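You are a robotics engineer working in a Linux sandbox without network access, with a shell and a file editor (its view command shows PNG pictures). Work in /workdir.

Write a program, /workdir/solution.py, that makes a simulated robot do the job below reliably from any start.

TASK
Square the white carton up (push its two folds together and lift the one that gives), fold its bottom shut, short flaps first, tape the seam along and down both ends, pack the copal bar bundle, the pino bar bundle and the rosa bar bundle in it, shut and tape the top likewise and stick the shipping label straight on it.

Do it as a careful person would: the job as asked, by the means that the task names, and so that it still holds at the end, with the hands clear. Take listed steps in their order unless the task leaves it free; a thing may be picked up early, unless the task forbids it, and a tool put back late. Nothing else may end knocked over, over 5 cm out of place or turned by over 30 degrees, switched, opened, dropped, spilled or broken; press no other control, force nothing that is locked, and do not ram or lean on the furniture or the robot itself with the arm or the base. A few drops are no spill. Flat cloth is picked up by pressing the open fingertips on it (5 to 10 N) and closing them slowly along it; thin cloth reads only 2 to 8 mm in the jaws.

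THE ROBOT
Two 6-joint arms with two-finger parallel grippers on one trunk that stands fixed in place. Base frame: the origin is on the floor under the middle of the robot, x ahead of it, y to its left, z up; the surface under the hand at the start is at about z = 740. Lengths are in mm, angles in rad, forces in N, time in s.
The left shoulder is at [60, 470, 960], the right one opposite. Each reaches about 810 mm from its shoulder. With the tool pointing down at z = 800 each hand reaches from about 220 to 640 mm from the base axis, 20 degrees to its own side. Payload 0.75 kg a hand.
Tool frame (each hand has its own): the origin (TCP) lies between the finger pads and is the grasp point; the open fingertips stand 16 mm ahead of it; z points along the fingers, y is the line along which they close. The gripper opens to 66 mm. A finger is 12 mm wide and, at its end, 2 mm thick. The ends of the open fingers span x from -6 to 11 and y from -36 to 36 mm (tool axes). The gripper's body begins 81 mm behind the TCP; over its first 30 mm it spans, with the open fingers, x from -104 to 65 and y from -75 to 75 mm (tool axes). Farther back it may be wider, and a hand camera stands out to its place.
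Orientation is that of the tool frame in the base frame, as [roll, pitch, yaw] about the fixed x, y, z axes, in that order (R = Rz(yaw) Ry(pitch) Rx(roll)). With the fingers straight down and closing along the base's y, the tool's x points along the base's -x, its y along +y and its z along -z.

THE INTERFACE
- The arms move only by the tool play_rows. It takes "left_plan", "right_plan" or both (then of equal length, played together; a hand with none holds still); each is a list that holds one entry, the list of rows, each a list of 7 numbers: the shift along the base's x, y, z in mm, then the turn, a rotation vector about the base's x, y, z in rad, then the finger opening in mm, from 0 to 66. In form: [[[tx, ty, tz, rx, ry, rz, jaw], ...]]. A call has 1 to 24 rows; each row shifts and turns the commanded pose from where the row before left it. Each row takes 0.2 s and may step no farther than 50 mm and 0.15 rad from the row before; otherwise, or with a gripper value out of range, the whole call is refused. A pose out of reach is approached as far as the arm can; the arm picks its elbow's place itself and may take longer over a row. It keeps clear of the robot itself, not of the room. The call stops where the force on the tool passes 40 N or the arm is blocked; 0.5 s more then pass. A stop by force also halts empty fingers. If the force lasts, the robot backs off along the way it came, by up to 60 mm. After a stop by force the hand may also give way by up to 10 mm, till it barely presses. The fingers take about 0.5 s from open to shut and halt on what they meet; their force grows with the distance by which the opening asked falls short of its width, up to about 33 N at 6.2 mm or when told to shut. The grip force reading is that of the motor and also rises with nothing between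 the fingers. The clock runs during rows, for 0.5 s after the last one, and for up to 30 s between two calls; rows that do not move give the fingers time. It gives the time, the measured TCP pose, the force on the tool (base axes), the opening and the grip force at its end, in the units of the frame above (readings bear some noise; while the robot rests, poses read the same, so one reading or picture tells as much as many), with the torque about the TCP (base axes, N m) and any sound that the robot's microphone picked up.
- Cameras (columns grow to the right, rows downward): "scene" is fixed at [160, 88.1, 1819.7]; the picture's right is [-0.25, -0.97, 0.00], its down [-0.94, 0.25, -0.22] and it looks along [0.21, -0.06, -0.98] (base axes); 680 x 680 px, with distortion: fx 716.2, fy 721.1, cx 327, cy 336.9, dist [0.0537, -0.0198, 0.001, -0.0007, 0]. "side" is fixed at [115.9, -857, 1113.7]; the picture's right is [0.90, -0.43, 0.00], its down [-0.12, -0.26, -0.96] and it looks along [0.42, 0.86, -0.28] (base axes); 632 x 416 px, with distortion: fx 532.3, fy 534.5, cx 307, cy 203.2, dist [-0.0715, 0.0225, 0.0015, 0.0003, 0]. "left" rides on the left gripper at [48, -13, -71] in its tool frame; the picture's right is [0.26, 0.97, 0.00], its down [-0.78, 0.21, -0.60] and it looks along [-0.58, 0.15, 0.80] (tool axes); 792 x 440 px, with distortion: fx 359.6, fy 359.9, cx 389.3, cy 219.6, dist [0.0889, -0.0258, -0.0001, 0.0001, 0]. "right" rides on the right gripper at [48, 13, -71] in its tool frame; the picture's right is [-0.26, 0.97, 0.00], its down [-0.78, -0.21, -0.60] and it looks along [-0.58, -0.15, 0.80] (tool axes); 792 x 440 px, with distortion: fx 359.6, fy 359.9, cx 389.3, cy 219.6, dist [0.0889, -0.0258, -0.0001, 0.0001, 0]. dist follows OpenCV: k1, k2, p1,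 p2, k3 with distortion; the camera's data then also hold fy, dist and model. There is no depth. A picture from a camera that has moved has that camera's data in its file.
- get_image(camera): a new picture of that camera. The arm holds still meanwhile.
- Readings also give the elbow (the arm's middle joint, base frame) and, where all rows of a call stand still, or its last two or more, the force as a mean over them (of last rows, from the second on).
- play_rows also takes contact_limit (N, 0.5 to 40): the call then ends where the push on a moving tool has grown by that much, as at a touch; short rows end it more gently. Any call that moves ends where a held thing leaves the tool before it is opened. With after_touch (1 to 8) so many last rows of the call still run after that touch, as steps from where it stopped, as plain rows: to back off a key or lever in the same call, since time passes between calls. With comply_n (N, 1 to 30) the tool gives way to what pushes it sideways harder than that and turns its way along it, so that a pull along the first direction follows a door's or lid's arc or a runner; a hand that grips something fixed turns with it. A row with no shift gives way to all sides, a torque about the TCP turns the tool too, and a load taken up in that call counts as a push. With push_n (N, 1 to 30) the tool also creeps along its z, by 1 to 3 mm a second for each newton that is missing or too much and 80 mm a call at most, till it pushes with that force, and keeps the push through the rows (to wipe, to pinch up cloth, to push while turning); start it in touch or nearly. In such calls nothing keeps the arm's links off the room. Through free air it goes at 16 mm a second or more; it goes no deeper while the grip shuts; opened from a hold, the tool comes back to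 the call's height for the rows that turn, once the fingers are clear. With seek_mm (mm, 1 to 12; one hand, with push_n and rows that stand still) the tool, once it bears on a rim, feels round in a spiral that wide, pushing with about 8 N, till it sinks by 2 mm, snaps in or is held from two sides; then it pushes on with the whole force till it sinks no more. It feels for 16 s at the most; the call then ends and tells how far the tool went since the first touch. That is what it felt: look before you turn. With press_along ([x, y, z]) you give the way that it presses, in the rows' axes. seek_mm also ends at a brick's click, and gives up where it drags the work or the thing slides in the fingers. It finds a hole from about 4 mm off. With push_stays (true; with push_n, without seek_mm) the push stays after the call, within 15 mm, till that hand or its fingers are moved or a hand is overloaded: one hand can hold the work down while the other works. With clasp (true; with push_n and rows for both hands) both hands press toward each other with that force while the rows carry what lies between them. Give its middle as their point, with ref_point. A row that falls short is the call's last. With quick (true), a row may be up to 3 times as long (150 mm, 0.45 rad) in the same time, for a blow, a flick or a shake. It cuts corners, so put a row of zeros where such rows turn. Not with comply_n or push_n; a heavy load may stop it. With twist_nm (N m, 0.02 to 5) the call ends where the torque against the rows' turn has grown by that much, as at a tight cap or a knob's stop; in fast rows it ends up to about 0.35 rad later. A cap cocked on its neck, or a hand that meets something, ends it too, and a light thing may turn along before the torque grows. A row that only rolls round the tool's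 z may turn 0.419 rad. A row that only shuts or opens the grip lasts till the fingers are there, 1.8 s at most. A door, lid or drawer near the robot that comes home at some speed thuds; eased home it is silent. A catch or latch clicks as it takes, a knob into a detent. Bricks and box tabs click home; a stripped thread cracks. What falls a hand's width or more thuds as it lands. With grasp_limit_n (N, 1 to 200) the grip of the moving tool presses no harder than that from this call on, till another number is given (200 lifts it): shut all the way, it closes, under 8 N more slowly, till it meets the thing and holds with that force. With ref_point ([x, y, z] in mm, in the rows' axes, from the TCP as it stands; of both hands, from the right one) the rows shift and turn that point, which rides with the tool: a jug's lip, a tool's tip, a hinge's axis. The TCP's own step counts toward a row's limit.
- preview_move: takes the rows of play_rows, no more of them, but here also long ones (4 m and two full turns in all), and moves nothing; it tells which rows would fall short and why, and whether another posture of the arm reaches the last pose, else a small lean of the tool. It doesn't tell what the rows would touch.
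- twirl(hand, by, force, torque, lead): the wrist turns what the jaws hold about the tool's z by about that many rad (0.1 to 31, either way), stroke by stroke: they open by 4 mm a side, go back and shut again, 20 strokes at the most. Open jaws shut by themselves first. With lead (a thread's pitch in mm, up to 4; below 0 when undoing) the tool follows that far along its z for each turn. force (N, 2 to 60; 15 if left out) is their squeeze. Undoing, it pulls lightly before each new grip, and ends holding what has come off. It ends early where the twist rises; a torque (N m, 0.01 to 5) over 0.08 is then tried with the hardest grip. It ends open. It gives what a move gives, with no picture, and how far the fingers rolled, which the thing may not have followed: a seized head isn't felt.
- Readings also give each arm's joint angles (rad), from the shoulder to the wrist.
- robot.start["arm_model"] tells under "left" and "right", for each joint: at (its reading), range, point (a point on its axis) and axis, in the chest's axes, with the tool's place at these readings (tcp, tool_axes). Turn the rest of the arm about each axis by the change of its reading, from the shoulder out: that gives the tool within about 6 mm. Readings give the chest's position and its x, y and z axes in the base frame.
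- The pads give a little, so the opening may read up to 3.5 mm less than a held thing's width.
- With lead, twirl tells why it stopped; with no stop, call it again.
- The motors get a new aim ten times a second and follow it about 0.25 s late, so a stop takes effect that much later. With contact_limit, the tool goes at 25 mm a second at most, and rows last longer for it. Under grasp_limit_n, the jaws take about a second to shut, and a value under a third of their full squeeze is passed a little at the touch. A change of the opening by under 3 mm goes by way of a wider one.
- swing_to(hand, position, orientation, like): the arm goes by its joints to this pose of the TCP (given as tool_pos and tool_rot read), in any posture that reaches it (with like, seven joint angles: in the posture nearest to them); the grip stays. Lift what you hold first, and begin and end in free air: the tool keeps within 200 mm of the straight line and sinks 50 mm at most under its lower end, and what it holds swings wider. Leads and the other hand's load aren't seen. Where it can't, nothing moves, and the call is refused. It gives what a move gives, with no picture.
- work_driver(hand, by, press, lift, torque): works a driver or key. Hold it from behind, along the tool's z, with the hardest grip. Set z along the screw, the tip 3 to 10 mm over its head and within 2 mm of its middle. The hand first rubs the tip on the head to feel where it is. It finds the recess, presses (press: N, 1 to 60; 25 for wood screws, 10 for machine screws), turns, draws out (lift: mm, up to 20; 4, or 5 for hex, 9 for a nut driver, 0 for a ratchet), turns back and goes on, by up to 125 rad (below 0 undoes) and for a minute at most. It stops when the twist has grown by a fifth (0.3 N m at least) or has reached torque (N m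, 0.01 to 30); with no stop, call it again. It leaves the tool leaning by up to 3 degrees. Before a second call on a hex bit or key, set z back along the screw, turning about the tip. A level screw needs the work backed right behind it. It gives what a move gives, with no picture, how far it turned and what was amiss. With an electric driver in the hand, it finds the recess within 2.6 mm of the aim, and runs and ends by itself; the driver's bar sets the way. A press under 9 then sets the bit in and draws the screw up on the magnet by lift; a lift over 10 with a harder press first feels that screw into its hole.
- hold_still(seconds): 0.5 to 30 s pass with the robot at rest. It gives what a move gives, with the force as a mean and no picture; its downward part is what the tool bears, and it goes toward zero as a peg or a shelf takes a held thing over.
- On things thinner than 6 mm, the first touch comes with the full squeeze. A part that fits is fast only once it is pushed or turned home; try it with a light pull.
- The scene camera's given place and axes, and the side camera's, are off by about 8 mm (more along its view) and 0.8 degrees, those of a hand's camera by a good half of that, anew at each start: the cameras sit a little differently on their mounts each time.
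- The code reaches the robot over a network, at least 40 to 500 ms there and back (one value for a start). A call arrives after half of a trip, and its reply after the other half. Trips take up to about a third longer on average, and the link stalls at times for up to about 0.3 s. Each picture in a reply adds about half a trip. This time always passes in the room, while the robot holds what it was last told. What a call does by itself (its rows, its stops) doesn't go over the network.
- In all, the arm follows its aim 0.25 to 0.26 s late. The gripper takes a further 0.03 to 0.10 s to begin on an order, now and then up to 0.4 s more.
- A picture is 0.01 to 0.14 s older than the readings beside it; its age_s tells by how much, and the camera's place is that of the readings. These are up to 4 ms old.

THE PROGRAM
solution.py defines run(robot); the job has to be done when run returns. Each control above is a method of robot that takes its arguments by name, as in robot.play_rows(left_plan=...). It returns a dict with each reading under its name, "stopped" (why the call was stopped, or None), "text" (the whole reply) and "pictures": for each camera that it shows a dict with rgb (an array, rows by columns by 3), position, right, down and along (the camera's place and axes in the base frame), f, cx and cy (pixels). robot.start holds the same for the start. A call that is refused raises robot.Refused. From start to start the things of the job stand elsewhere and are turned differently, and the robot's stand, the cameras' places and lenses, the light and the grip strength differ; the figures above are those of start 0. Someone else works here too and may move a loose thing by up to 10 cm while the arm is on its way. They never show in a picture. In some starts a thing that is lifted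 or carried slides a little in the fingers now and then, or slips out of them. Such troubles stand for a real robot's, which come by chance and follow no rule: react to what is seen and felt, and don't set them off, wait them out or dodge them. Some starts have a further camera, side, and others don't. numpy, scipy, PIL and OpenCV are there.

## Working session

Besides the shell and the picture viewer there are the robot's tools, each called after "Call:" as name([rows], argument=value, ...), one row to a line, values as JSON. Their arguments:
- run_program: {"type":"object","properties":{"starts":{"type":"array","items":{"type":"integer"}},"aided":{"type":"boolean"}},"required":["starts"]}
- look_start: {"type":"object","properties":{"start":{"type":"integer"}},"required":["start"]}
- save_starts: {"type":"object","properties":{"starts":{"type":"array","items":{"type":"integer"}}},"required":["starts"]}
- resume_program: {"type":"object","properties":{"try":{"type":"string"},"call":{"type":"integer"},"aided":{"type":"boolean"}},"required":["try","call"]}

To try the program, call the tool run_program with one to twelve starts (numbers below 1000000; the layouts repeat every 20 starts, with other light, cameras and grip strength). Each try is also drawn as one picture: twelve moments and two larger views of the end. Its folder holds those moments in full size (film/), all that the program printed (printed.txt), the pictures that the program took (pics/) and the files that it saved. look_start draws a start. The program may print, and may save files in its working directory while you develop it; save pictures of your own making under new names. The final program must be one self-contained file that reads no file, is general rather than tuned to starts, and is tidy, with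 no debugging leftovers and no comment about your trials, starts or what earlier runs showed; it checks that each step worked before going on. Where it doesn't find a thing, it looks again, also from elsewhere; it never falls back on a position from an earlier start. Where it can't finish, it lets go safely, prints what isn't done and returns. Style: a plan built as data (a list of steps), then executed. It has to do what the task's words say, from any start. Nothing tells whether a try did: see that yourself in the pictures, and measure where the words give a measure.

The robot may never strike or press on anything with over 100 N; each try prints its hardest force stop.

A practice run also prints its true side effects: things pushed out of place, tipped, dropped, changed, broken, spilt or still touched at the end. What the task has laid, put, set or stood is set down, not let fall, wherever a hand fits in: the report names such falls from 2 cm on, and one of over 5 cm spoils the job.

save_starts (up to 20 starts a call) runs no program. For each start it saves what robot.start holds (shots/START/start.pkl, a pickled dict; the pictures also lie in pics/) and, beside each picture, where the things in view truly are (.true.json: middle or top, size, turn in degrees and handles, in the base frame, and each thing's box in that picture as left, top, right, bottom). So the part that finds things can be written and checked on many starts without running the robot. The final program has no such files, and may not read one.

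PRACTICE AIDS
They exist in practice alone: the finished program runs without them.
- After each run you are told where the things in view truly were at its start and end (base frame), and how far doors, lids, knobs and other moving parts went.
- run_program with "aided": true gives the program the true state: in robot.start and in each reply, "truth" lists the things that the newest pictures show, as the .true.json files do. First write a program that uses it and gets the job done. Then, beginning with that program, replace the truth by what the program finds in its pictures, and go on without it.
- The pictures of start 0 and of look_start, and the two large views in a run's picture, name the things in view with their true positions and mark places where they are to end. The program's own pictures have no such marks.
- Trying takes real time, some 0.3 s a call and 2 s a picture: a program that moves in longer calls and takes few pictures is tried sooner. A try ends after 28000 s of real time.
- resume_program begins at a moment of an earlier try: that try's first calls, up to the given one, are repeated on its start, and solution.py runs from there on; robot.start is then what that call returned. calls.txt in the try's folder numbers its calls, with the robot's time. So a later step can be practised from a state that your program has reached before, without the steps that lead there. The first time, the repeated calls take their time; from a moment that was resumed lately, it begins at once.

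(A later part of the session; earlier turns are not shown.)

```bash
cd /workdir/dev && cat src/45_sight* src/20_cam*
```

```text
# ---------------------------------------------------------------- seeing

CELL = 4.0
BENCH_GRID = np.stack(np.meshgrid(np.arange(100, 900, CELL), np.arange(-820, 560, CELL), TABLE,
                                  indexing="ij"), -1)[:, :, 0]


def white_of(views):
    """The colour in which a camera shows white card; if that is overexposed, the bench tells it."""
    points = BENCH_GRID[50:160:2, 90:280:2]
    pixels = 1.0 + np.concatenate([v.rgb[tuple(v.pixels(points[v.shows(points)]).astype(int))] for v in views])
    brownest = np.argsort(pixels[:, 0] / pixels[:, 2])[int(0.65 * len(pixels)):int(0.9 * len(pixels))]
    white = np.median(pixels[brownest], 0) / (0.57, 0.46, 0.363)
    card = pixels[norm(pixels / white - 1) < 0.2]
    return np.median(card, 0) if len(card) > 200 and white.max() < 245 else white


def evidence(views, points, paints, screens=()):
    """From 1 where all the views show the points in those colours to -1 where they show others."""
    votes, weights = 0, 0.02
    for view in views:
        weight = view.shows(points, screens) * unit(view.p - points)[..., 2] ** 2
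        votes = votes + weight * (2 * view.painted(points, paints) - 1)
        weights = weights + weight
    return votes / weights


def sightings(thing, views, others, within=2000):
    """Yield the thing, placed where its marks and a rim of bare bench fit the views best, then next best."""
    marks = thing.marks
    cells = int(max(norm(mark.p[:2]) + norm(mark.half) for mark in marks) / CELL) + 6
    near = np.abs(BENCH_GRID - thing.foot) < within + cells * CELL
    grid = BENCH_GRID[near[:, 0, 0]][:, near[0, :, 1]]
    taken = np.any([block.distance(grid) < 12 for block in others], 0)
    maps = [np.where(taken, -float(paints != "bench"), evidence(views, grid + Z * height, paints, others))
            for height, paints in [(mark.p[2], mark.paints) for mark in marks] + [(0, "bench")]]
    patch = np.stack(np.mgrid[-cells:cells + 1, -cells:cells + 1, :1], -1)[:, :, 0] * CELL
    scores = []
    for yaw in thing.yaws:
        gaps = [mark.distance(patch @ level(yaw) + Z * mark.p[2]) for mark in marks]
        shapes = [gap < 1 for gap in gaps] + [np.abs(np.min(gaps, 0) - 14) < 6]
        *inside, rim = (cv2.filter2D(m, -1, shape / shape.sum(), borderType=cv2.BORDER_CONSTANT)
                        for m, shape in zip(maps, shapes))
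        scores.append(np.mean(inside, 0) + np.min(inside, 0) + rim)
    scores = vec(scores)
    for _ in range(4):
        k, i, j = np.unravel_index(scores.argmax(), scores.shape)
        yield thing.placed(*grid[i, j, :2], thing.yaws[k])
        scores[:, norm(grid - grid[i, j]) < 60] = -np.inf


def outline_profiles(parts, view, others, reach):
    """Look across the parts' outline, wherever the view shows it, for edges within reach.

    Gives for each point its part, its place in that part, the direction across the outline,
    the offsets that were looked at, how much like an edge each is, and the size of a pixel.
    """
    rows = vec([[i, *row] for i, part in enumerate(parts) for row in part.outline((view.p - part.p) @ part.R)])
    index, local = rows[:, 0].astype(int), rows[:, 1:4]
    points = on_parts(parts, index, local)
    out = unit(np.cross(on_parts(parts, index, local + rows[:, 4:]) - points, points - view.p))
    out *= np.sign(((points - on_parts(parts, index, 0 * local)) * out).sum(1))[:, None]
    depth, rays = norm(points - view.p), unit(points + 2.5 * out - view.p)
    seen = view.shows(points, others)
    for i, part in enumerate(parts):
        alike = vec([15 if other.paints == part.paints else -8 for other in parts])
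        seen &= (index == i) | (part.depth(view.p, rays) > depth + alike[index])
    index, local, points, out, pixel = (a[seen] for a in (index, local, points, out, depth / view.K[0, 0]))
    step = np.maximum(0.8 * pixel, reach / 22)
    offsets = np.outer(step, np.arange(-24, 25))
    line = points[:, None] + offsets[..., None] * out[:, None]
    colour, own = view.colours(line), view.painted(line, "")
    for paints in {part.paints for part in parts}:
        some = np.isin(index, [i for i, part in enumerate(parts) if part.paints == paints])
        own[some] = view.painted(line[some], paints)
    change = norm(colour[:, 4:-2] - colour[:, 2:-4]) + 1e-6
    peak = (change / ndimage.maximum_filter1d(change, 7, axis=1)) ** 6
    edge = peak * change**2 / (change**2 + 0.08**2) * own[:, :-6] * np.where(own[:, 6:], 0.4, 1)
    return index, local, out, offsets[:, 3:-3], edge, pixel


def on_parts(parts, index, local):
    p, R = vec([part.p for part in parts]), vec([part.R for part in parts])
    return p[index] + np.einsum("nij,nj->ni", R[index], local)


def outline_edges(thing, views, others, reach):
    parts = thing.blocks()
    return [np.concatenate(column) for column in zip(*(outline_profiles(parts, v, others, reach) for v in views))]


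def support(thing, views, others):
    """The share of the thing's outline along which the views show an edge."""
    *_, offsets, edge, pixel = outline_edges(thing, views, others, 0)
    return ((edge * (np.abs(offsets) < 1.5 + pixel[:, None])).max(1) > 0.2).sum() / (len(edge) + 8)


def fit(thing, views, others, spread, axes=np.eye(3), reaches=(24, 12, 6, 4)):
    """The thing, nudged till its outline lies on the edges in the views.

    spread tells how far its shift (3), turn (3) and shape (5) may be off.
    """
    spread = np.pad(vec(spread), (0, 11 - len(spread)))
    freedoms = np.diag(spread)[spread > 0]
    x = np.zeros(len(freedoms))
    for reach in reaches:
        index, local, out, offsets, edge, pixel = outline_edges(thing.nudged(x @ freedoms, axes), views, others, reach)
        here, *moved = (on_parts(thing.nudged(y @ freedoms, axes).blocks(), index, local)
                        for y in (x, *(x + 0.01 * np.eye(len(x)))))
        J = np.stack([((points - here) * out).sum(1) / 0.01 for points in moved], 1)
        dx = 0 * x
        for blur in reach * np.geomspace(0.6, 0.25, 8):
            variance = blur**2 + 0.5 * pixel**2
            odds = edge * np.exp(-(offsets - (J @ dx)[:, None]) ** 2 / (2 * variance[:, None])) + 1e-9
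            weight = 0.3 * odds.sum(1) / (odds.sum(1) + 0.6) / variance
            found = (odds * offsets).sum(1) / odds.sum(1)
            dx = np.linalg.solve(J.T @ (J * weight[:, None]) + np.eye(len(x)), J.T @ (weight * found) - x)
        x += dx
    return thing.nudged(x @ freedoms, axes)


def recognise(guesses, views, others, doubted=0):
    """The first guess that fits the views, fitted; the first few are doubted, unless they fit very well."""
    found, most = None, 0.52
    for count, guess in enumerate(guesses):
        thing = fit(guess, views, others, guess.spread)
        share = support(thing, views, others)
        if share > most:
            found, most = thing, share + 0.03
        if found and (share > 0.8 or count >= doubted):
            break
    return found


@Motion("look at the bench", (210, 270, 150, 340, 430, 550), (1070, 1020), (0, -40, 40, -90))
def viewing(rig, arm, target, swivel, distance, height, roll):
    p = vec(*(target - level(swivel * arm.side) @ arm.toward(target) * distance)[:2], height)
    yield {arm: [Way(p, gaze(arm, p, target, roll), 66, hop=True)]}


def gaze(arm, p, target, roll):
    """The tool rotation at p that shows the target in the hand's camera, beside the fingers."""
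    R = frame(target - p, -Z) @ turn(Z, roll * arm.side)
    return R @ frame(vec(-0.35, 0.09 * arm.side, 0.93), X).T


def overview(rig, target, swivel=0, free=None):
    """Pictures of a place from the fixed cameras and from the free hands, which go to see it."""
    arms = free or rig.arms
    rig.go({arm: viewing.plan(rig, arm, target, swivel)[0][arm] for arm in arms})
    return rig.glance(*arms)


def locate(rig, name, views=None, free=None):
    """Find the named thing in these views, or else in new ones from here and there; give the views."""
    def looks():
        if views:
            yield views, 120
        gathered = []
        for swivel, within in (0, 160), (-30, 2000), (25, 2000):
            gathered += overview(rig, thing.p, swivel, free)
            yield gathered, within

    thing, others = rig.things[name], rig.blocks(name)
    for some, within in looks():
        found = recognise(itertools.chain([thing], sightings(thing, some, others, within)), some, others, 1)
        if found:
            rig.note(found)
            return some
    raise Trouble(f"the {name} is not to be seen")


def grip_on(rig, arm, name, grip, spread, watching):
    """How the hand truly holds the named thing, which it should have in that grip; None if that is not seen."""
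    views, others = rig.glance(*watching), rig.blocks(name)
    thing = rig.things[name].held(arm.tip, arm.pose[1], grip)
    thing = fit(thing, views, others, spread, thing.R)
    return thing.grip(arm.tip, arm.pose[1]) if support(thing, views, others) > 0.3 else None



# ---------------------------------------------------------------- cameras

PAINTS = {   # red, green over red and blue over red, where white card is (1, 1, 1)
    "card": (0.8, 1, 1), "bench": (0.52, 0.81, 0.65), "wrap": (0.68, 0.915, 0.85),
    "copal": (0.78, 1.08, 1.13), "pino": (0.8, 0.95, 1.035), "rosa": (0.83, 0.9, 0.945),
    "slate": (0.3, 1.07, 1.17), "black": (0.2, 1, 1.02), "red": (0.6, 0.4, 0.36),
    "tape": (0.55, 0.65, 0.33), "green": (0.5, 1.35, 1.15), "blue": (0.55, 1.2, 1.55),
    "floor": (0.24, 0.89, 0.74)}


class View:
    """A picture, the place from which it was taken and how the arms then stood."""

    def __init__(self, name, picture, arms, origin):
        self.name = name
        self.arm = next((arm for arm in arms if arm.name == name), None)
        self.postures = {arm: (arm.read, arm.width) for arm in arms}
        self.rgb = np.ascontiguousarray(picture["rgb"], np.uint8)
        self.K = vec([picture["f"], 0, picture["cx"]],
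                     [0, picture.get("fy", picture["f"]), picture["cy"]], [0, 0, 1])
        self.dist = vec(picture.get("dist", [0] * 5))
        self.p = origin + picture["position"]
        self.R = frame(picture["along"], picture["right"])
        self.mount = self.p, self.R
        if self.arm:
            self.read = self.arm.read
            p, R = self.arm.fk(self.read)
            self.mount = R.T @ (self.p - p), R.T @ self.R

    def correct(self, error):
        """Apply the camera's mounting error and its arm's joint offsets."""
        self.p, self.R = self.mount[0] + error[:3], spin(error[3:]) @ self.mount[1]
        if self.arm:
            p, R = self.arm.fk(self.read + self.arm.offsets)
            self.p, self.R = p + R @ self.p, R @ self.R
        return self

    def bearings(self, pixels):
        n = cv2.undistortPoints(vec(pixels).reshape(-1, 1, 2), self.K, self.dist)[:, 0]
        return unit(np.c_[n, np.ones(len(n))])

    def project(self, points):
        c = (points - self.p) @ self.R
        depth = np.maximum(c[..., 2], 1e-3)
        x, y = c[..., 0] / depth, c[..., 1] / depth
        k1, k2, p1, p2, k3 = self.dist
        r2 = np.minimum(x * x + y * y, 2.5)
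        s = 1 + r2 * (k1 + r2 * (k2 + r2 * k3)) + 2 * np.clip(p1 * y + p2 * x, -0.1, 0.1)
        return np.stack([x * s + p2 * r2, y * s + p1 * r2], -1) * self.K.diagonal()[:2] + self.K[:2, 2]

    def develop(self, white):
        """Name the colour of each pixel."""
        self.image = cv2.GaussianBlur(np.minimum(self.rgb / white, 255 / white.max()), (0, 0), 0.8) + 0.01
        shade = np.dstack([0.13 * np.log(self.image[..., 0]), self.image[..., 1:] / self.image[..., :1]])
        self.paints = np.argmin([norm(shade - (0.13 * np.log(r), g, b)) for r, g, b in PAINTS.values()], 0)
        return self

    def arm_depth(self):
        """How far off an arm is in the way, for each square of 8 pixels."""
        rows, columns = np.mgrid[4:self.rgb.shape[0] + 4:8, 4:self.rgb.shape[1] + 4:8]
        rays = self.bearings(np.dstack([columns, rows])) @ self.R.T
        body = np.concatenate([whole_arm(arm, *posture) for arm, posture in self.postures.items()])
        offset, radius = body[:, :3] - self.p, body[:, 3] + 0.012 * norm(body[:, :3] - self.p)
        along = rays @ offset.T
        hit = (along > 0) & (norm(offset) > radius + 8) & (norm(offset) ** 2 - along**2 < radius**2)
        return np.where(hit, along, np.inf).min(1).reshape(rows.shape)

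    def pixels(self, points):
        return np.clip(self.project(points), 0, vec(self.rgb.shape[1::-1]) - 1).T[::-1]

    def colours(self, points):
        pixels = self.pixels(points)
        return vec([ndimage.map_coordinates(self.image[..., k], pixels, order=1) for k in range(3)]).T

    def painted(self, points, paints):
        """Whether the picture shows each point in one of the named colours."""
        row, column = np.rint(self.pixels(points)).astype(int)
        return np.isin(list(PAINTS), paints.split())[self.paints[row, column]].T

    def shows(self, points, screens=()):
        """Whether each point is in the picture, with neither the robot nor a screen before it."""
        row, column = self.pixels(points).astype(int)
        height, width, _ = self.rgb.shape
        depth, rays = norm(points - self.p), unit(points - self.p)
        seen = ((row > 3) & (row < height - 4) & (column > 3) & (column < width - 4)).T
        seen &= (rays @ self.R[:, 2] > 0.5) & (self.arm_depth[row // 8, column // 8].T > depth)
        for block in (STAND, *screens):
            seen[seen] = block.depth(self.p, rays[seen]) > depth[seen]
        return seen


def features(view):
    grey = cv2.cvtColor(view.rgb, cv2.COLOR_RGB2GRAY)
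    grey = cv2.resize(grey, None, fx=2, fy=2, interpolation=cv2.INTER_CUBIC)
    keys, looks = cv2.SIFT_create(1500, contrastThreshold=0.015).detectAndCompute(grey, None)
    if len(keys) < 20:
        return None
    pixels = vec([k.pt for k in keys]) / 2 - 0.375
    return view.bearings(pixels), np.sqrt(looks / looks.sum(1, keepdims=True))


def shared_rays(a, b):
    """Bearings of the features that two pictures have in common."""
    score = a[1] @ b[1].T
    best = score.argmax(1)
    second, first = np.partition(score, -2, axis=1)[:, -2:].T
    keep = (1 - first < 0.56 * (1 - second)) & (score.argmax(0)[best] == np.arange(len(best)))
    ra, rb = a[0][keep], b[0][best[keep]]
    if len(ra) < 15:
        return None
    _, agree = cv2.findEssentialMat(ra[:, :2] / ra[:, 2:], rb[:, :2] / rb[:, 2:], np.eye(3),
                                    cv2.RANSAC, 0.99, 1 / 400)
    if agree is None or np.count_nonzero(agree) < 14:
        return None
    pick = np.flatnonzero(agree)
    pick = pick[::len(pick) // 60 + 1]
    return ra[pick], rb[pick]


def fit_errors(views, arms):
    """Find the joint offsets and camera errors that make the rays of all views meet.

    Sets the arms' offsets; gives the errors by camera and the median miss in rad.
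    """
    found = [features(v) for v in views]
    pairs = [(i, j, shared_rays(found[i], found[j]))
             for i, j in itertools.combinations(range(len(views)), 2) if found[i] and found[j]]
    pairs = [(np.full(len(r[0]), i), np.full(len(r[0]), j), *r) for i, j, r in pairs if r]
    if len(pairs) < len(views):
        raise Trouble("the pictures have too little in common")
    i, j, ra, rb = (np.concatenate(column) for column in zip(*pairs))
    names = sorted({v.name for v in views})
    joint_spread = vec(20, 5, 5, 40, 40, 40) / 1000

    def errors(x):
        for arm, z in zip(arms, x.reshape(-1, 6)):
            arm.offsets = z * joint_spread
        on_hand = [arm.name for arm in arms]
        return {n: z * np.repeat([3, 0.006] if n in on_hand else [10, 0.012], 3)
                for n, z in zip(names, x.reshape(-1, 6)[len(arms):])}

    def misses(x):
        e = errors(x)
        p = vec([v.correct(e[v.name]).p for v in views])
        R = vec([v.R for v in views])
        a, b = np.einsum("nij,nj->ni", R[i], ra), np.einsum("nij,nj->ni", R[j], rb)
        na, nb = np.cross(p[j] - p[i], a), np.cross(p[j] - p[i], b)
        return (na * b).sum(1) / np.hypot(norm(na), norm(nb))

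    x = np.zeros(6 * (len(arms) + len(names)))
    for scale in (0.06, 0.02, 0.008, 0.003, 0.0015, 0.001, 0.001, 0.001):
        r = misses(x)
        J = np.stack([(misses(x + 1e-4 * e) - r) / 1e-4 for e in np.eye(len(x))], 1)
        w = 0.1 / (scale**2 + r**2)
        x -= np.linalg.solve(J.T @ (J * w[:, None]) + np.eye(len(x)), J.T @ (r * w) + x)
    return errors(x), float(np.median(np.abs(misses(x))))
```

```bash
cd /workdir/dev && cat src/40_things* src/60_carton*
```

```text
# ---------------------------------------------------------------- the things

PALE = "card wrap pino rosa"


@functools.lru_cache(64)
def grid_of(parts, step):
    return np.concatenate([part.points(step) for part in parts])


class Thing:
    """Something made of parts. Marks are level patches of colour by which it is first spotted."""

    parts = marks = ()
    yaws = range(-180, 180, 5)
    spread = 10, 10, 1.5, 0, 0, 4   # how far it may be shifted and turned from where it is expected
    height = 0                      # of its origin, as it lies on the bench at first

    def __init__(self, name, p=None, R=np.eye(3)):
        self.name, self.p, self.R = name, Z * (TABLE + self.height) if p is None else p, R

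    def blocks(self):
        return [part.moved(self.p, self.R) for part in self.parts]

    def firm_blocks(self):
        return self.blocks()

    def points(self, step=20):
        return self.p + grid_of(self.parts, step) @ self.R.T

    @property
    def yaw(self):
        return yaw_of(self.R[:, 0])

    @property
    def foot(self):
        return vec(*self.p[:2], TABLE)

    @property
    def place(self):
        return vec(*self.foot[:2], self.yaw)

    def placed(self, x, y, yaw):
        return changed(self, p=vec(x, y, TABLE + self.height), R=level(yaw))

    def shifted(self, shift):
        return changed(self, p=self.p + shift)

    def sliding(self, place):
        """Its states on a straight way to a place."""
        return [self.placed(*step) for step in np.linspace(self.place, place, 6)[1:]]

    def nudged(self, x, axes):
        return changed(self, p=self.p + axes @ x[:3], R=spin(axes @ np.radians(x[3:6])) @ self.R)

    def grip(self, tip, R):
        """A place of the fingertips and a turn of the tool, in the thing's own axes."""
        return (tip - self.p) @ self.R, self.R.T @ R

    def gripped(self, grip, off=NO_PUSH, **way):
        """The way at which a hand has that grip on it, or is off it by a shift."""
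        return Way(tip=self.p + self.R @ grip[0] + off, R=self.R @ grip[1], **way)

    def brought(self, grip, **way):
        """The way at which a hand with that grip has brought it here."""
        return self.gripped(grip, leaves=self, **way)

    def held(self, tip, tool, grip):
        """The thing, where it is in that grip with the fingertips there and the tool turned so."""
        R = tool @ grip[1].T
        return changed(self, p=tip - R @ grip[0], R=R)


class Bundle(Thing):
    yaws = range(-90, 90, 4)
    parts = Block((0, 0, 12.5), (86.5, 17, 12), PALE + " copal"),

    @property
    def marks(self):
        return Block((0, 0, 20), (83, 13, 0), PALE + " copal"), Block((0, 0, 20), (20, 13, 0), self.name)


class Label(Thing):
    """Its x points from the edge that overhangs the feeder to the far edge."""

    parts = Block((0, 0, 0), (45, 30, 0.1), "card"),


class Feeder(Thing):
    outlet = vec(-38, 0, 75)
    parts = Block((4.5, 0, 37), (54, 59, 37), "slate black"), Label.parts[0].moved(outlet, np.eye(3))
    marks = (Block((30, 0, 75), (24, 55, 0), "slate"), Block((-20, 46, 75), (25, 10, 0), "slate"),
             Block((-20, -46, 75), (25, 10, 0), "slate"), Block(outlet, (41, 26, 0), "card"))

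    @property
    def label(self):
        return Label("label", self.p + self.R @ self.outlet, self.R)


class Leaflet(Thing):
    yaws = range(-40, 41, 3)
    parts = Block((-21, 0, 132.5), (1, 210, 151), "card", turn(Y, 30)),
    marks = (Block((-80, 0, 0), (15, 205, 0), PALE),
             Block((-80, 228, 0), (16, 12, 0), "bench"), Block((-80, -228, 0), (16, 12, 0), "bench"))


class Gun(Thing):
    """The tape gun. Its x runs along the handle to the head, its z along the roll's axle."""

    height = 27
    home = None                                  # its place at first
    hold = vec(46, 0, -17), leaning(X, 49, Z)    # the grip in which it hangs
    roller = vec(235, -34, 0)
    parts = (Block((5, 0, 0), (63, 10.5, 16), "red"), Drum((130, 26.5, 0), (53, 53, 26), "tape"),
             Drum((130, 26.5, 26), (37, 37, 1), "red"), Drum(roller, (12, 12, 27), "black slate tape"))
    marks = (Block((5, 0, 40), (58, 9, 0), "red"), Drum((130, 26.5, 53), (33, 33, 0), "red"),
             Drum((130, 26.5, 53), (50, 50, 0), "red tape"))


CARD = 3.6
LENGTH, WIDTH, FLAP = 210.0, 130.0, 65.0                  # inner sizes
END, SIDE = LENGTH / 2 + CARD / 2, WIDTH / 2 + CARD / 2   # from the middle to the middle of a wall
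LONG_CREASE, SHORT_CREASE = 48.0, 44.0                    # from the middle to the flaps' creases
BOTTOM, TOP = 0, 1
LONG, SHORT = slice(0, 4, 2), slice(1, 4, 2)


@functools.lru_cache(64)
def carton_parts(opened, folds):
    """The four walls, the four bottom flaps and the four top flaps."""
    reach = WIDTH * vec(cos(opened), 0, sin(opened))
    left, right = vec(-LENGTH, 0, -WIDTH) / 2, vec(LENGTH, 0, -WIDTH) / 2
    corners = left, right, right + reach, left + reach, left
    walls, flaps = [], ([], [])
    for i, (a, b) in enumerate(zip(corners, corners[1:])):
        half, along = norm(b - a) / 2, unit(b - a)
        inward, crease = vec(-along[2], 0, along[0]), (LONG_CREASE, SHORT_CREASE)[i % 2]
        middle = (a + b - inward * CARD) / 2
        walls.append(Block(middle, (half, crease, CARD / 2), PALE, vec(along, Y, inward).T))
        for end, out in enumerate((-Y, Y)):
            c, s = cos(folds[4 * end + i]), sin(folds[4 * end + i])
            axes = vec(along, out * c + inward * s, inward * c - out * s)
            flaps[end].append(Block(middle + out * crease + axes[1] * FLAP / 2,
                                    (half - 3, FLAP / 2, CARD / 2), PALE, axes.T))
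    return *walls, *flaps[BOTTOM], *flaps[TOP]


class Carton(Thing):
    """Its x runs along it, y from bottom to top, z from the front wall to the back wall."""

    yaws = range(-150, -9, 3)
    height = WIDTH / 2 + CARD   # its origin is the middle that it has when square
    opened = 2.0                # angle between the front wall and the end walls
    flaps = np.zeros((2, 4))    # folded inward, by end and wall

    @property
    def parts(self):
        return carton_parts(self.opened, tuple(self.flaps.flat))

    def firm_blocks(self):
        return self.folded(LONG, -150).blocks()

    @property
    def marks(self):
        if self.opened < 45:
            return Block((WIDTH / 2, 0, 10), (165, 108, 0), "card"),
        return Block((0, 0, 45), (END, SIDE if self.stands else 110, 0), PALE + " tape"),

    @property
    def spread(self):
        if self.stands:
            return 10, 10, 1.5, 1, 1, 4, 2, *[1.5 if self.folds.min() > 80 else 8] * 4
        return 10, 10, 1, 0, 0, 4, 1 + self.opened / 20

    @property
    def flat(self):
        return self.opened < 7

    @property
    def stands(self):
        return abs(self.R[2, 1]) > 0.7

    @property
    def upper(self):
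        return TOP if self.R[2, 1] > 0 else BOTTOM

    @property
    def folds(self):
        return self.flaps[self.upper]

    @property
    def rim(self):
        """Height of the upper long creases over the bench."""
        return 2 * LONG_CREASE + (CARD / 2 if self.upper == TOP else FLAP)

    @property
    def yaw(self):
        """Heading of the long axis, toward the robot's right."""
        return wrap(super().yaw + 70, 180) - 70

    @property
    def foot(self):
        middle = self.p + self.stands * self.R[:, 0] * WIDTH / 2 * cos(self.opened)
        return vec(*middle[:2], TABLE)

    @property
    def axes(self):
        """The foot, the long axis and the level axis across it, which points away from the robot."""
        return self.foot, heading(self.yaw), heading(self.yaw + 90)

    def wall(self, outward):
        """The number of the wall that faces that way."""
        return int(np.argmax(vec(-Z, X, Z, -X) @ (outward @ self.R)))

    def fold(self, outward):
        """How far the upper flap of that wall is folded in."""
        return self.folds[self.wall(outward)]

    def on_flap(self, outward, angle, radius):
        """A point on the upper flap of that wall, were it folded so far, and the normal of its outer face."""
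        wall = self.blocks()[self.wall(outward)]
        hinge = vec(*wall.p[:2], TABLE + self.rim - LONG_CREASE + wall.half[1])
        outward = heading(yaw_of(-wall.R[:, 2]))
        return hinge + radius * (Z * cos(angle) - outward * sin(angle)), outward * cos(angle) + Z * sin(angle)

    def placed(self, x, y, yaw):
        R = level(yaw - self.yaw)
        return changed(self, p=vec(x, y, TABLE) + R @ (self.p - self.foot), R=R @ self.R)

    def rolled(self, x, y, swivel, roll, lift=0):
        """Rolled about its long axis and turned about the upright, with its lowest edge lift over the bench."""
        carton = changed(self, p=vec(x, y, 0), R=level(swivel) @ turn(self.axes[1], roll) @ self.R)
        return carton.shifted(Z * (TABLE + lift - carton.points(1000)[:, 2].min()))

    def folded(self, which, angle):
        flaps = self.flaps.copy()
        flaps[self.upper, which] = angle
        return changed(self, flaps=flaps)

    def nudged(self, x, axes):
        carton = self.folded(slice(4), self.folds + x[7:11])
        return changed(Thing.nudged(carton, x, axes), opened=self.opened + x[6])


# ---------------------------------------------------------------- steps: handling the carton

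@Motion("drag the flat carton", (25, 38, 47), (25, 10, 38), (0, 45, -45, 85, -85), (190, 130, None))
def dragging(rig, place, left_tilt, right_tilt, across, along):
    def at(arm, carton, up=0, **way):
        foot, u, n = carton.axes
        spot = u * (-90 if arm is rig.left else along) + n * across if along else u * WIDTH / 2
        tip = foot + spot + Z * (FLOOR + 1 + up)
        return Way(tip=tip, R=leaning(arm.toward(tip), left_tilt if arm is rig.left else right_tilt, -Z), **way)

    start, path, arms = rig.carton, rig.carton.sliding(place), rig.arms if along else [rig.right]
    yield {arm: [at(arm, start, 90, jaw=0, hop=True)] for arm in arms}
    yield {arm: [at(arm, start, 8), at(arm, start, push=-10 * Z, rows=3),
                 *(at(arm, carton, push=-10 * Z, speed=60, leaves=carton) for carton in path), stay(),
                 at(arm, path[-1], 10, rows=2), at(arm, path[-1], 90)] for arm in arms}


def by_flap(start, path, turned, shift, tilt, sense):
    """One hand's routes over an upper flap, onto it, and with it along a path; turned tells which flap."""
    def at(carton, up=0, **way):
        point, normal = carton.on_flap(heading(carton.yaw + turned), bent, 46)
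        along = unit(np.cross(Z, normal))
        return Way(tip=point + along * shift + Z * up, R=leaning(along, tilt, along * sense), **way)

    bent = np.clip(start.fold(heading(start.yaw + turned)), -15, 15)
    return ([at(start, 70, jaw=44, hop=True)], [at(start, speed=80), stay(), stay(3, jaw=0)],
            [*(at(carton, 7, speed=100, leaves=carton) for carton in (start, *path)),
             at(path[-1], rows=2), stay(3, jaw=30), at(path[-1], 50, speed=100)])


@Motion("carry the carton by a long flap", (0, 20, -20, 35, -35), (1, -1))
def taking_over(rig, place, tilt, sense):
    for route in by_flap(rig.carton, rig.carton.sliding(place), -90, -60, tilt, sense):
        yield {rig.left: route}


@Motion("carry the carton by its short flaps", (35, 45, 20), (0, 20, 35, -20), (1, -1), (1, -1))
def carrying(rig, place, left_tilt, right_tilt, left_sense, right_sense):
    start, skew = rig.carton, np.clip(rig.carton.opened - 90, -22, 22)
    path = changed(start, opened=90).sliding(place)
    path += [changed(start, opened=90 - skew).placed(*place)] * int(abs(skew)) + path[-1:]
    for routes in zip(by_flap(start, path, 180, -20, left_tilt, left_sense),
                      by_flap(start, path, 0, -20, right_tilt, right_sense)):
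        yield dict(zip(rig.arms, routes))


@Motion("slide the carton", (33, 40), (43, 35, 25))
def clasping(rig, place, left_tilt, right_tilt):
    def route(arm, tilt, sense, edge, jaw):
        inward = u * arm.side
        R = leaning(inward, tilt, Z * sense)

        def at(carton, gap, force=0, up=0, **way):
            grip = start.grip(foot + Z * (start.rim - 60) - inward * (END + CARD / 2 + gap) - R[:, 0] * edge, R)
            return carton.gripped(grip, Z * up, jaw=jaw, push=carton.axes[1] * arm.side * force, **way)

        return [at(start, 35, up=85, hop=True), at(start, 10), at(start, 0, 10, speed=15), stay(),
                *(at(carton, 0, 10, 3, speed=80, leaves=carton) for carton in path),
                at(path[-1], 12, speed=40), at(path[-1], 45, up=100)]

    start, (foot, u, _), path = rig.carton, rig.carton.axes, rig.carton.sliding(place)
    yield {rig.left: route(rig.left, left_tilt, -1, -6, 0), rig.right: route(rig.right, right_tilt, 1, 11, 50)}


# As the carton opens: the angle, the right hand's push along and down, the left hand's, and the speed.
OPENING = ((5, 28, 0, 28, 6, 15), (10, 29, -2, 29, 6, 14), (20, 22, -2, 22, 5, 40), (32, 13, -2, 13, 5, 40),
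           (45, 10, 0, 10, 4, 50), (60, 8, 2, 8, 4, 50), (72, 7, 8, 6, 4, 50), (85, 6, 20, 2, 4, 50))
OVERFOLD = (98, 3, 18), (110, 1, 15), (122, 0, 12), (134, 0, 11)


@Motion("square the carton", (33, 40, 26), (25, 20, 30), (-15, 10))
def squaring(rig, left_tilt, right_tilt, across):
    carton, (left, right), (foot, u, n) = rig.carton, rig.arms, rig.carton.axes
    stop = foot + n * across - u * (LENGTH / 2 + 2)
    hinge = foot + n * across + u * (LENGTH / 2 + 2) + 2 * Z

    def fold(angle):
        return hinge + WIDTH * (u * cos(angle) + Z * sin(angle))

    def lifting(angle, along, down, speed=50):
        return Way(tip=fold(angle), push=-u * along - Z * down, speed=speed, leaves=changed(carton, opened=angle))

    def opening(stages):
        return {left: [stay(), *(Way(push=u * along - Z * down) for *_, along, down, _ in stages)],
                right: [stay(), *(lifting(*stage[:3], stage[5]) for stage in stages)]}

    opened = Carton.opened if carton.flat else carton.opened
    start, stages = fold(opened), [stage for stage in OPENING if stage[0] > opened] or OPENING[-1:]
    yield {left: [Way(tip=stop - 12 * u + 90 * Z, R=leaning(u, left_tilt, -n), jaw=0, hop=True)],
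           right: [Way(tip=start + 14 * u + 90 * Z, R=leaning(-u, right_tilt, -n), jaw=0, hop=True)]}
    yield {left: [Way(tip=stop - 12 * u + 16 * Z), Way(by=-12 * Z, rows=3)],
           right: [Way(tip=start + 14 * u + 10 * Z), Way(by=-12 * Z)]}
    yield {left: [Way(tip=stop - 12 * u), Way(tip=stop + 2 * u, speed=15), stay()],
           right: [Way(tip=start + 14 * u, speed=15), Way(tip=start - 2 * u), stay()]}
    squeeze = u * stages[0][1]
    yield {left: [Way(push=squeeze / 5 - 6 * Z), Way(push=squeeze - 6 * Z, rows=4)],
           right: [Way(push=-squeeze / 5), Way(push=-squeeze)]}
    yield opening(stages[:-4])
    yield opening(stages[-4:])
    yield {left: [Way(by=35 * Z - 12 * u), Way(by=130 * Z - 110 * u)]}
    yield {right: [*(lifting(*stage) for stage in OVERFOLD), stay(42),
                   lifting(120, 0, 8), lifting(105, 0, 5), lifting(97, 0, 0),
                   Way(by=8 * u + 25 * Z, speed=60, leaves=changed(carton, opened=88))]}


def square_up(rig):
    """Push the folds together, lift the one that gives, and overfold so that the carton stays square."""
    if rig.carton.opened < 80:
        down, touch, squeeze, begin, *rest = approach(rig, "carton", squaring)
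        carton, (left, right) = rig.carton, rig.arms
        rig.go(down)
        floors = rig.feel_down() if carton.flat else dict.fromkeys(rig.arms, 0)
        rig.go({arm: [changed(way, by=Z * floors[arm]) for way in touch[arm][:2]] for arm in rig.arms})
        rig.trim(right, touch[right][1].tip[2] + floors[right])
        touching = {arm: [Way(*arm.goal, speed=50)] for arm in rig.arms}
        rig.go(squeeze)
        check(norm(right.pose[0] - right.goal[0]) < 15, "the finger slips over the fold")
        rig.go(begin)
        if norm(left.tip - right.tip) > LENGTH + WIDTH - 6:
            rig.go(touching)
            rig.note(carton)
            raise Trouble("the fold does not give")
        rig.go(*rest)
        locate(rig, "carton")
    check(rig.carton.opened > 80, "the carton is not square")


@Motion("stand the carton up", (0, -15, 15, -30, 30), (0, 25, -25), (0, -30, 30), (38, 35))
def upending(rig, place, swivel, ahead, aside, slant):
    lying = changed(rig.carton, opened=max(rig.carton.opened, 80))
    start = lying.shifted(6 * lying.R[:, 1])   # the finger's flank meets the upper flap and sets the grip's depth
    grip = start.parts[5].p + (0, 1.1 * slant - 64, -4), frame(vec(0, sin(slant), -cos(slant)), -Y)
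    shift = place + (ahead, aside, swivel - 180) - start.place
    path = [start.rolled(*(start.p[:2] + t * shift[:2]), t * shift[2], -90 * t, 2 + 9 * t) for t in fractions(10)]
    before, after = (carton.R @ grip[1][:, 2] for carton in (start, path[-1]))
    yield {rig.right: [lying.gripped(grip, 70 * Z - 75 * before, jaw=36, hop=True)]}
    yield {rig.right: [lying.gripped(grip, -75 * before), lying.gripped(grip, -8 * before, speed=90),
                       start.gripped(grip, speed=30), stay(), stay(3, jaw=0),
                       *(carton.brought(grip) for carton in path), path[-1].shifted(-10 * Z).brought(grip, rows=2),
                       stay(3, jaw=30), path[-1].gripped(grip, 10 * Z - 60 * after), Way(by=50 * Z)]}


def stand_up(rig):
    """Take the squared carton by a short bottom flap and stand it on its top flaps."""
    if not rig.carton.stands:
        rig.park(rig.left)
        place, _ = TAPING.best_place(rig.supposing(rig.carton.rolled(0, 0, 180, -90)))
        rig.go(*approach(rig, "carton", upending, place))
        locate(rig, "carton")
    check(rig.carton.stands and rig.carton.upper == BOTTOM, "the carton does not stand bottom up")


@Motion("turn the carton over", (0, -15, 15, -30), (26, 32), (-1, 1))
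def turning(rig, swivel, slope, side):
    start, (left, right), (foot, u, n) = rig.carton, rig.arms, rig.carton.axes
    lid = foot + side * 46 * n + Z * (start.rim + 7)   # beside the tape

    def grip(dip=0):
        return start.grip(foot + 86 * u + side * SIDE * n + 20 * Z, leaning(-u, 90 - slope + dip, -Z))

    path = {t: start.rolled(*start.p[:2], swivel * t, 180 * side * t, 2 + 4 * t) for t in fractions(20)}
    end = path[1].shifted(-6 * Z)
    yield {left: [Way(tip=lid + 30 * Z, R=leaning(heading(-70), 35, -Z), jaw=0, hop=True)],
           right: [start.gripped(grip(), 50 * u + 80 * Z, jaw=26, hop=True), start.gripped(grip(), 50 * u + 40 * Z)]}
    yield {left: [Way(tip=lid + 2 * Z), Way(tip=lid - 2 * Z, push=-20 * Z, rows=3)],
           right: [start.gripped(grip(), 45 * u), stay(), start.gripped(grip(), 25 * u, speed=30),
                   start.gripped(grip(), push=-4 * u, speed=30), stay(), stay(3, jaw=0)]}
    yield {left: [Way(by=30 * Z), Way(by=80 * Z + 160 * Y)]}
    yield {right: [*(carton.brought(grip(75 * max(t - 0.8, 0))) for t, carton in path.items()), end.brought(grip(15))]}
    yield {right: [stay(3, jaw=16), Way(by=30 * Z + 8 * u, speed=80),
                   Way(by=70 * Z + 10 * u, R=end.gripped(grip(35)).R, speed=80)]}


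def turn_over(rig):
    """Roll the carton over by a top flap; the left hand takes it over before the right lets go."""
    if rig.carton.upper == BOTTOM:
        *roll, let_go = approach(rig, "carton", turning)
        rig.go(*roll)
        take, carry = approach(rig, "carton", taking_over, PACKING.best_place(rig)[0], free=[rig.left])
        rig.go(take, let_go, {rig.right: [Way(by=60 * Z - 50 * rig.right.toward(rig.right.tip))]}, carry)
        locate(rig, "carton")
    check(rig.carton.stands and rig.carton.upper == TOP, "the carton does not stand top up")
```

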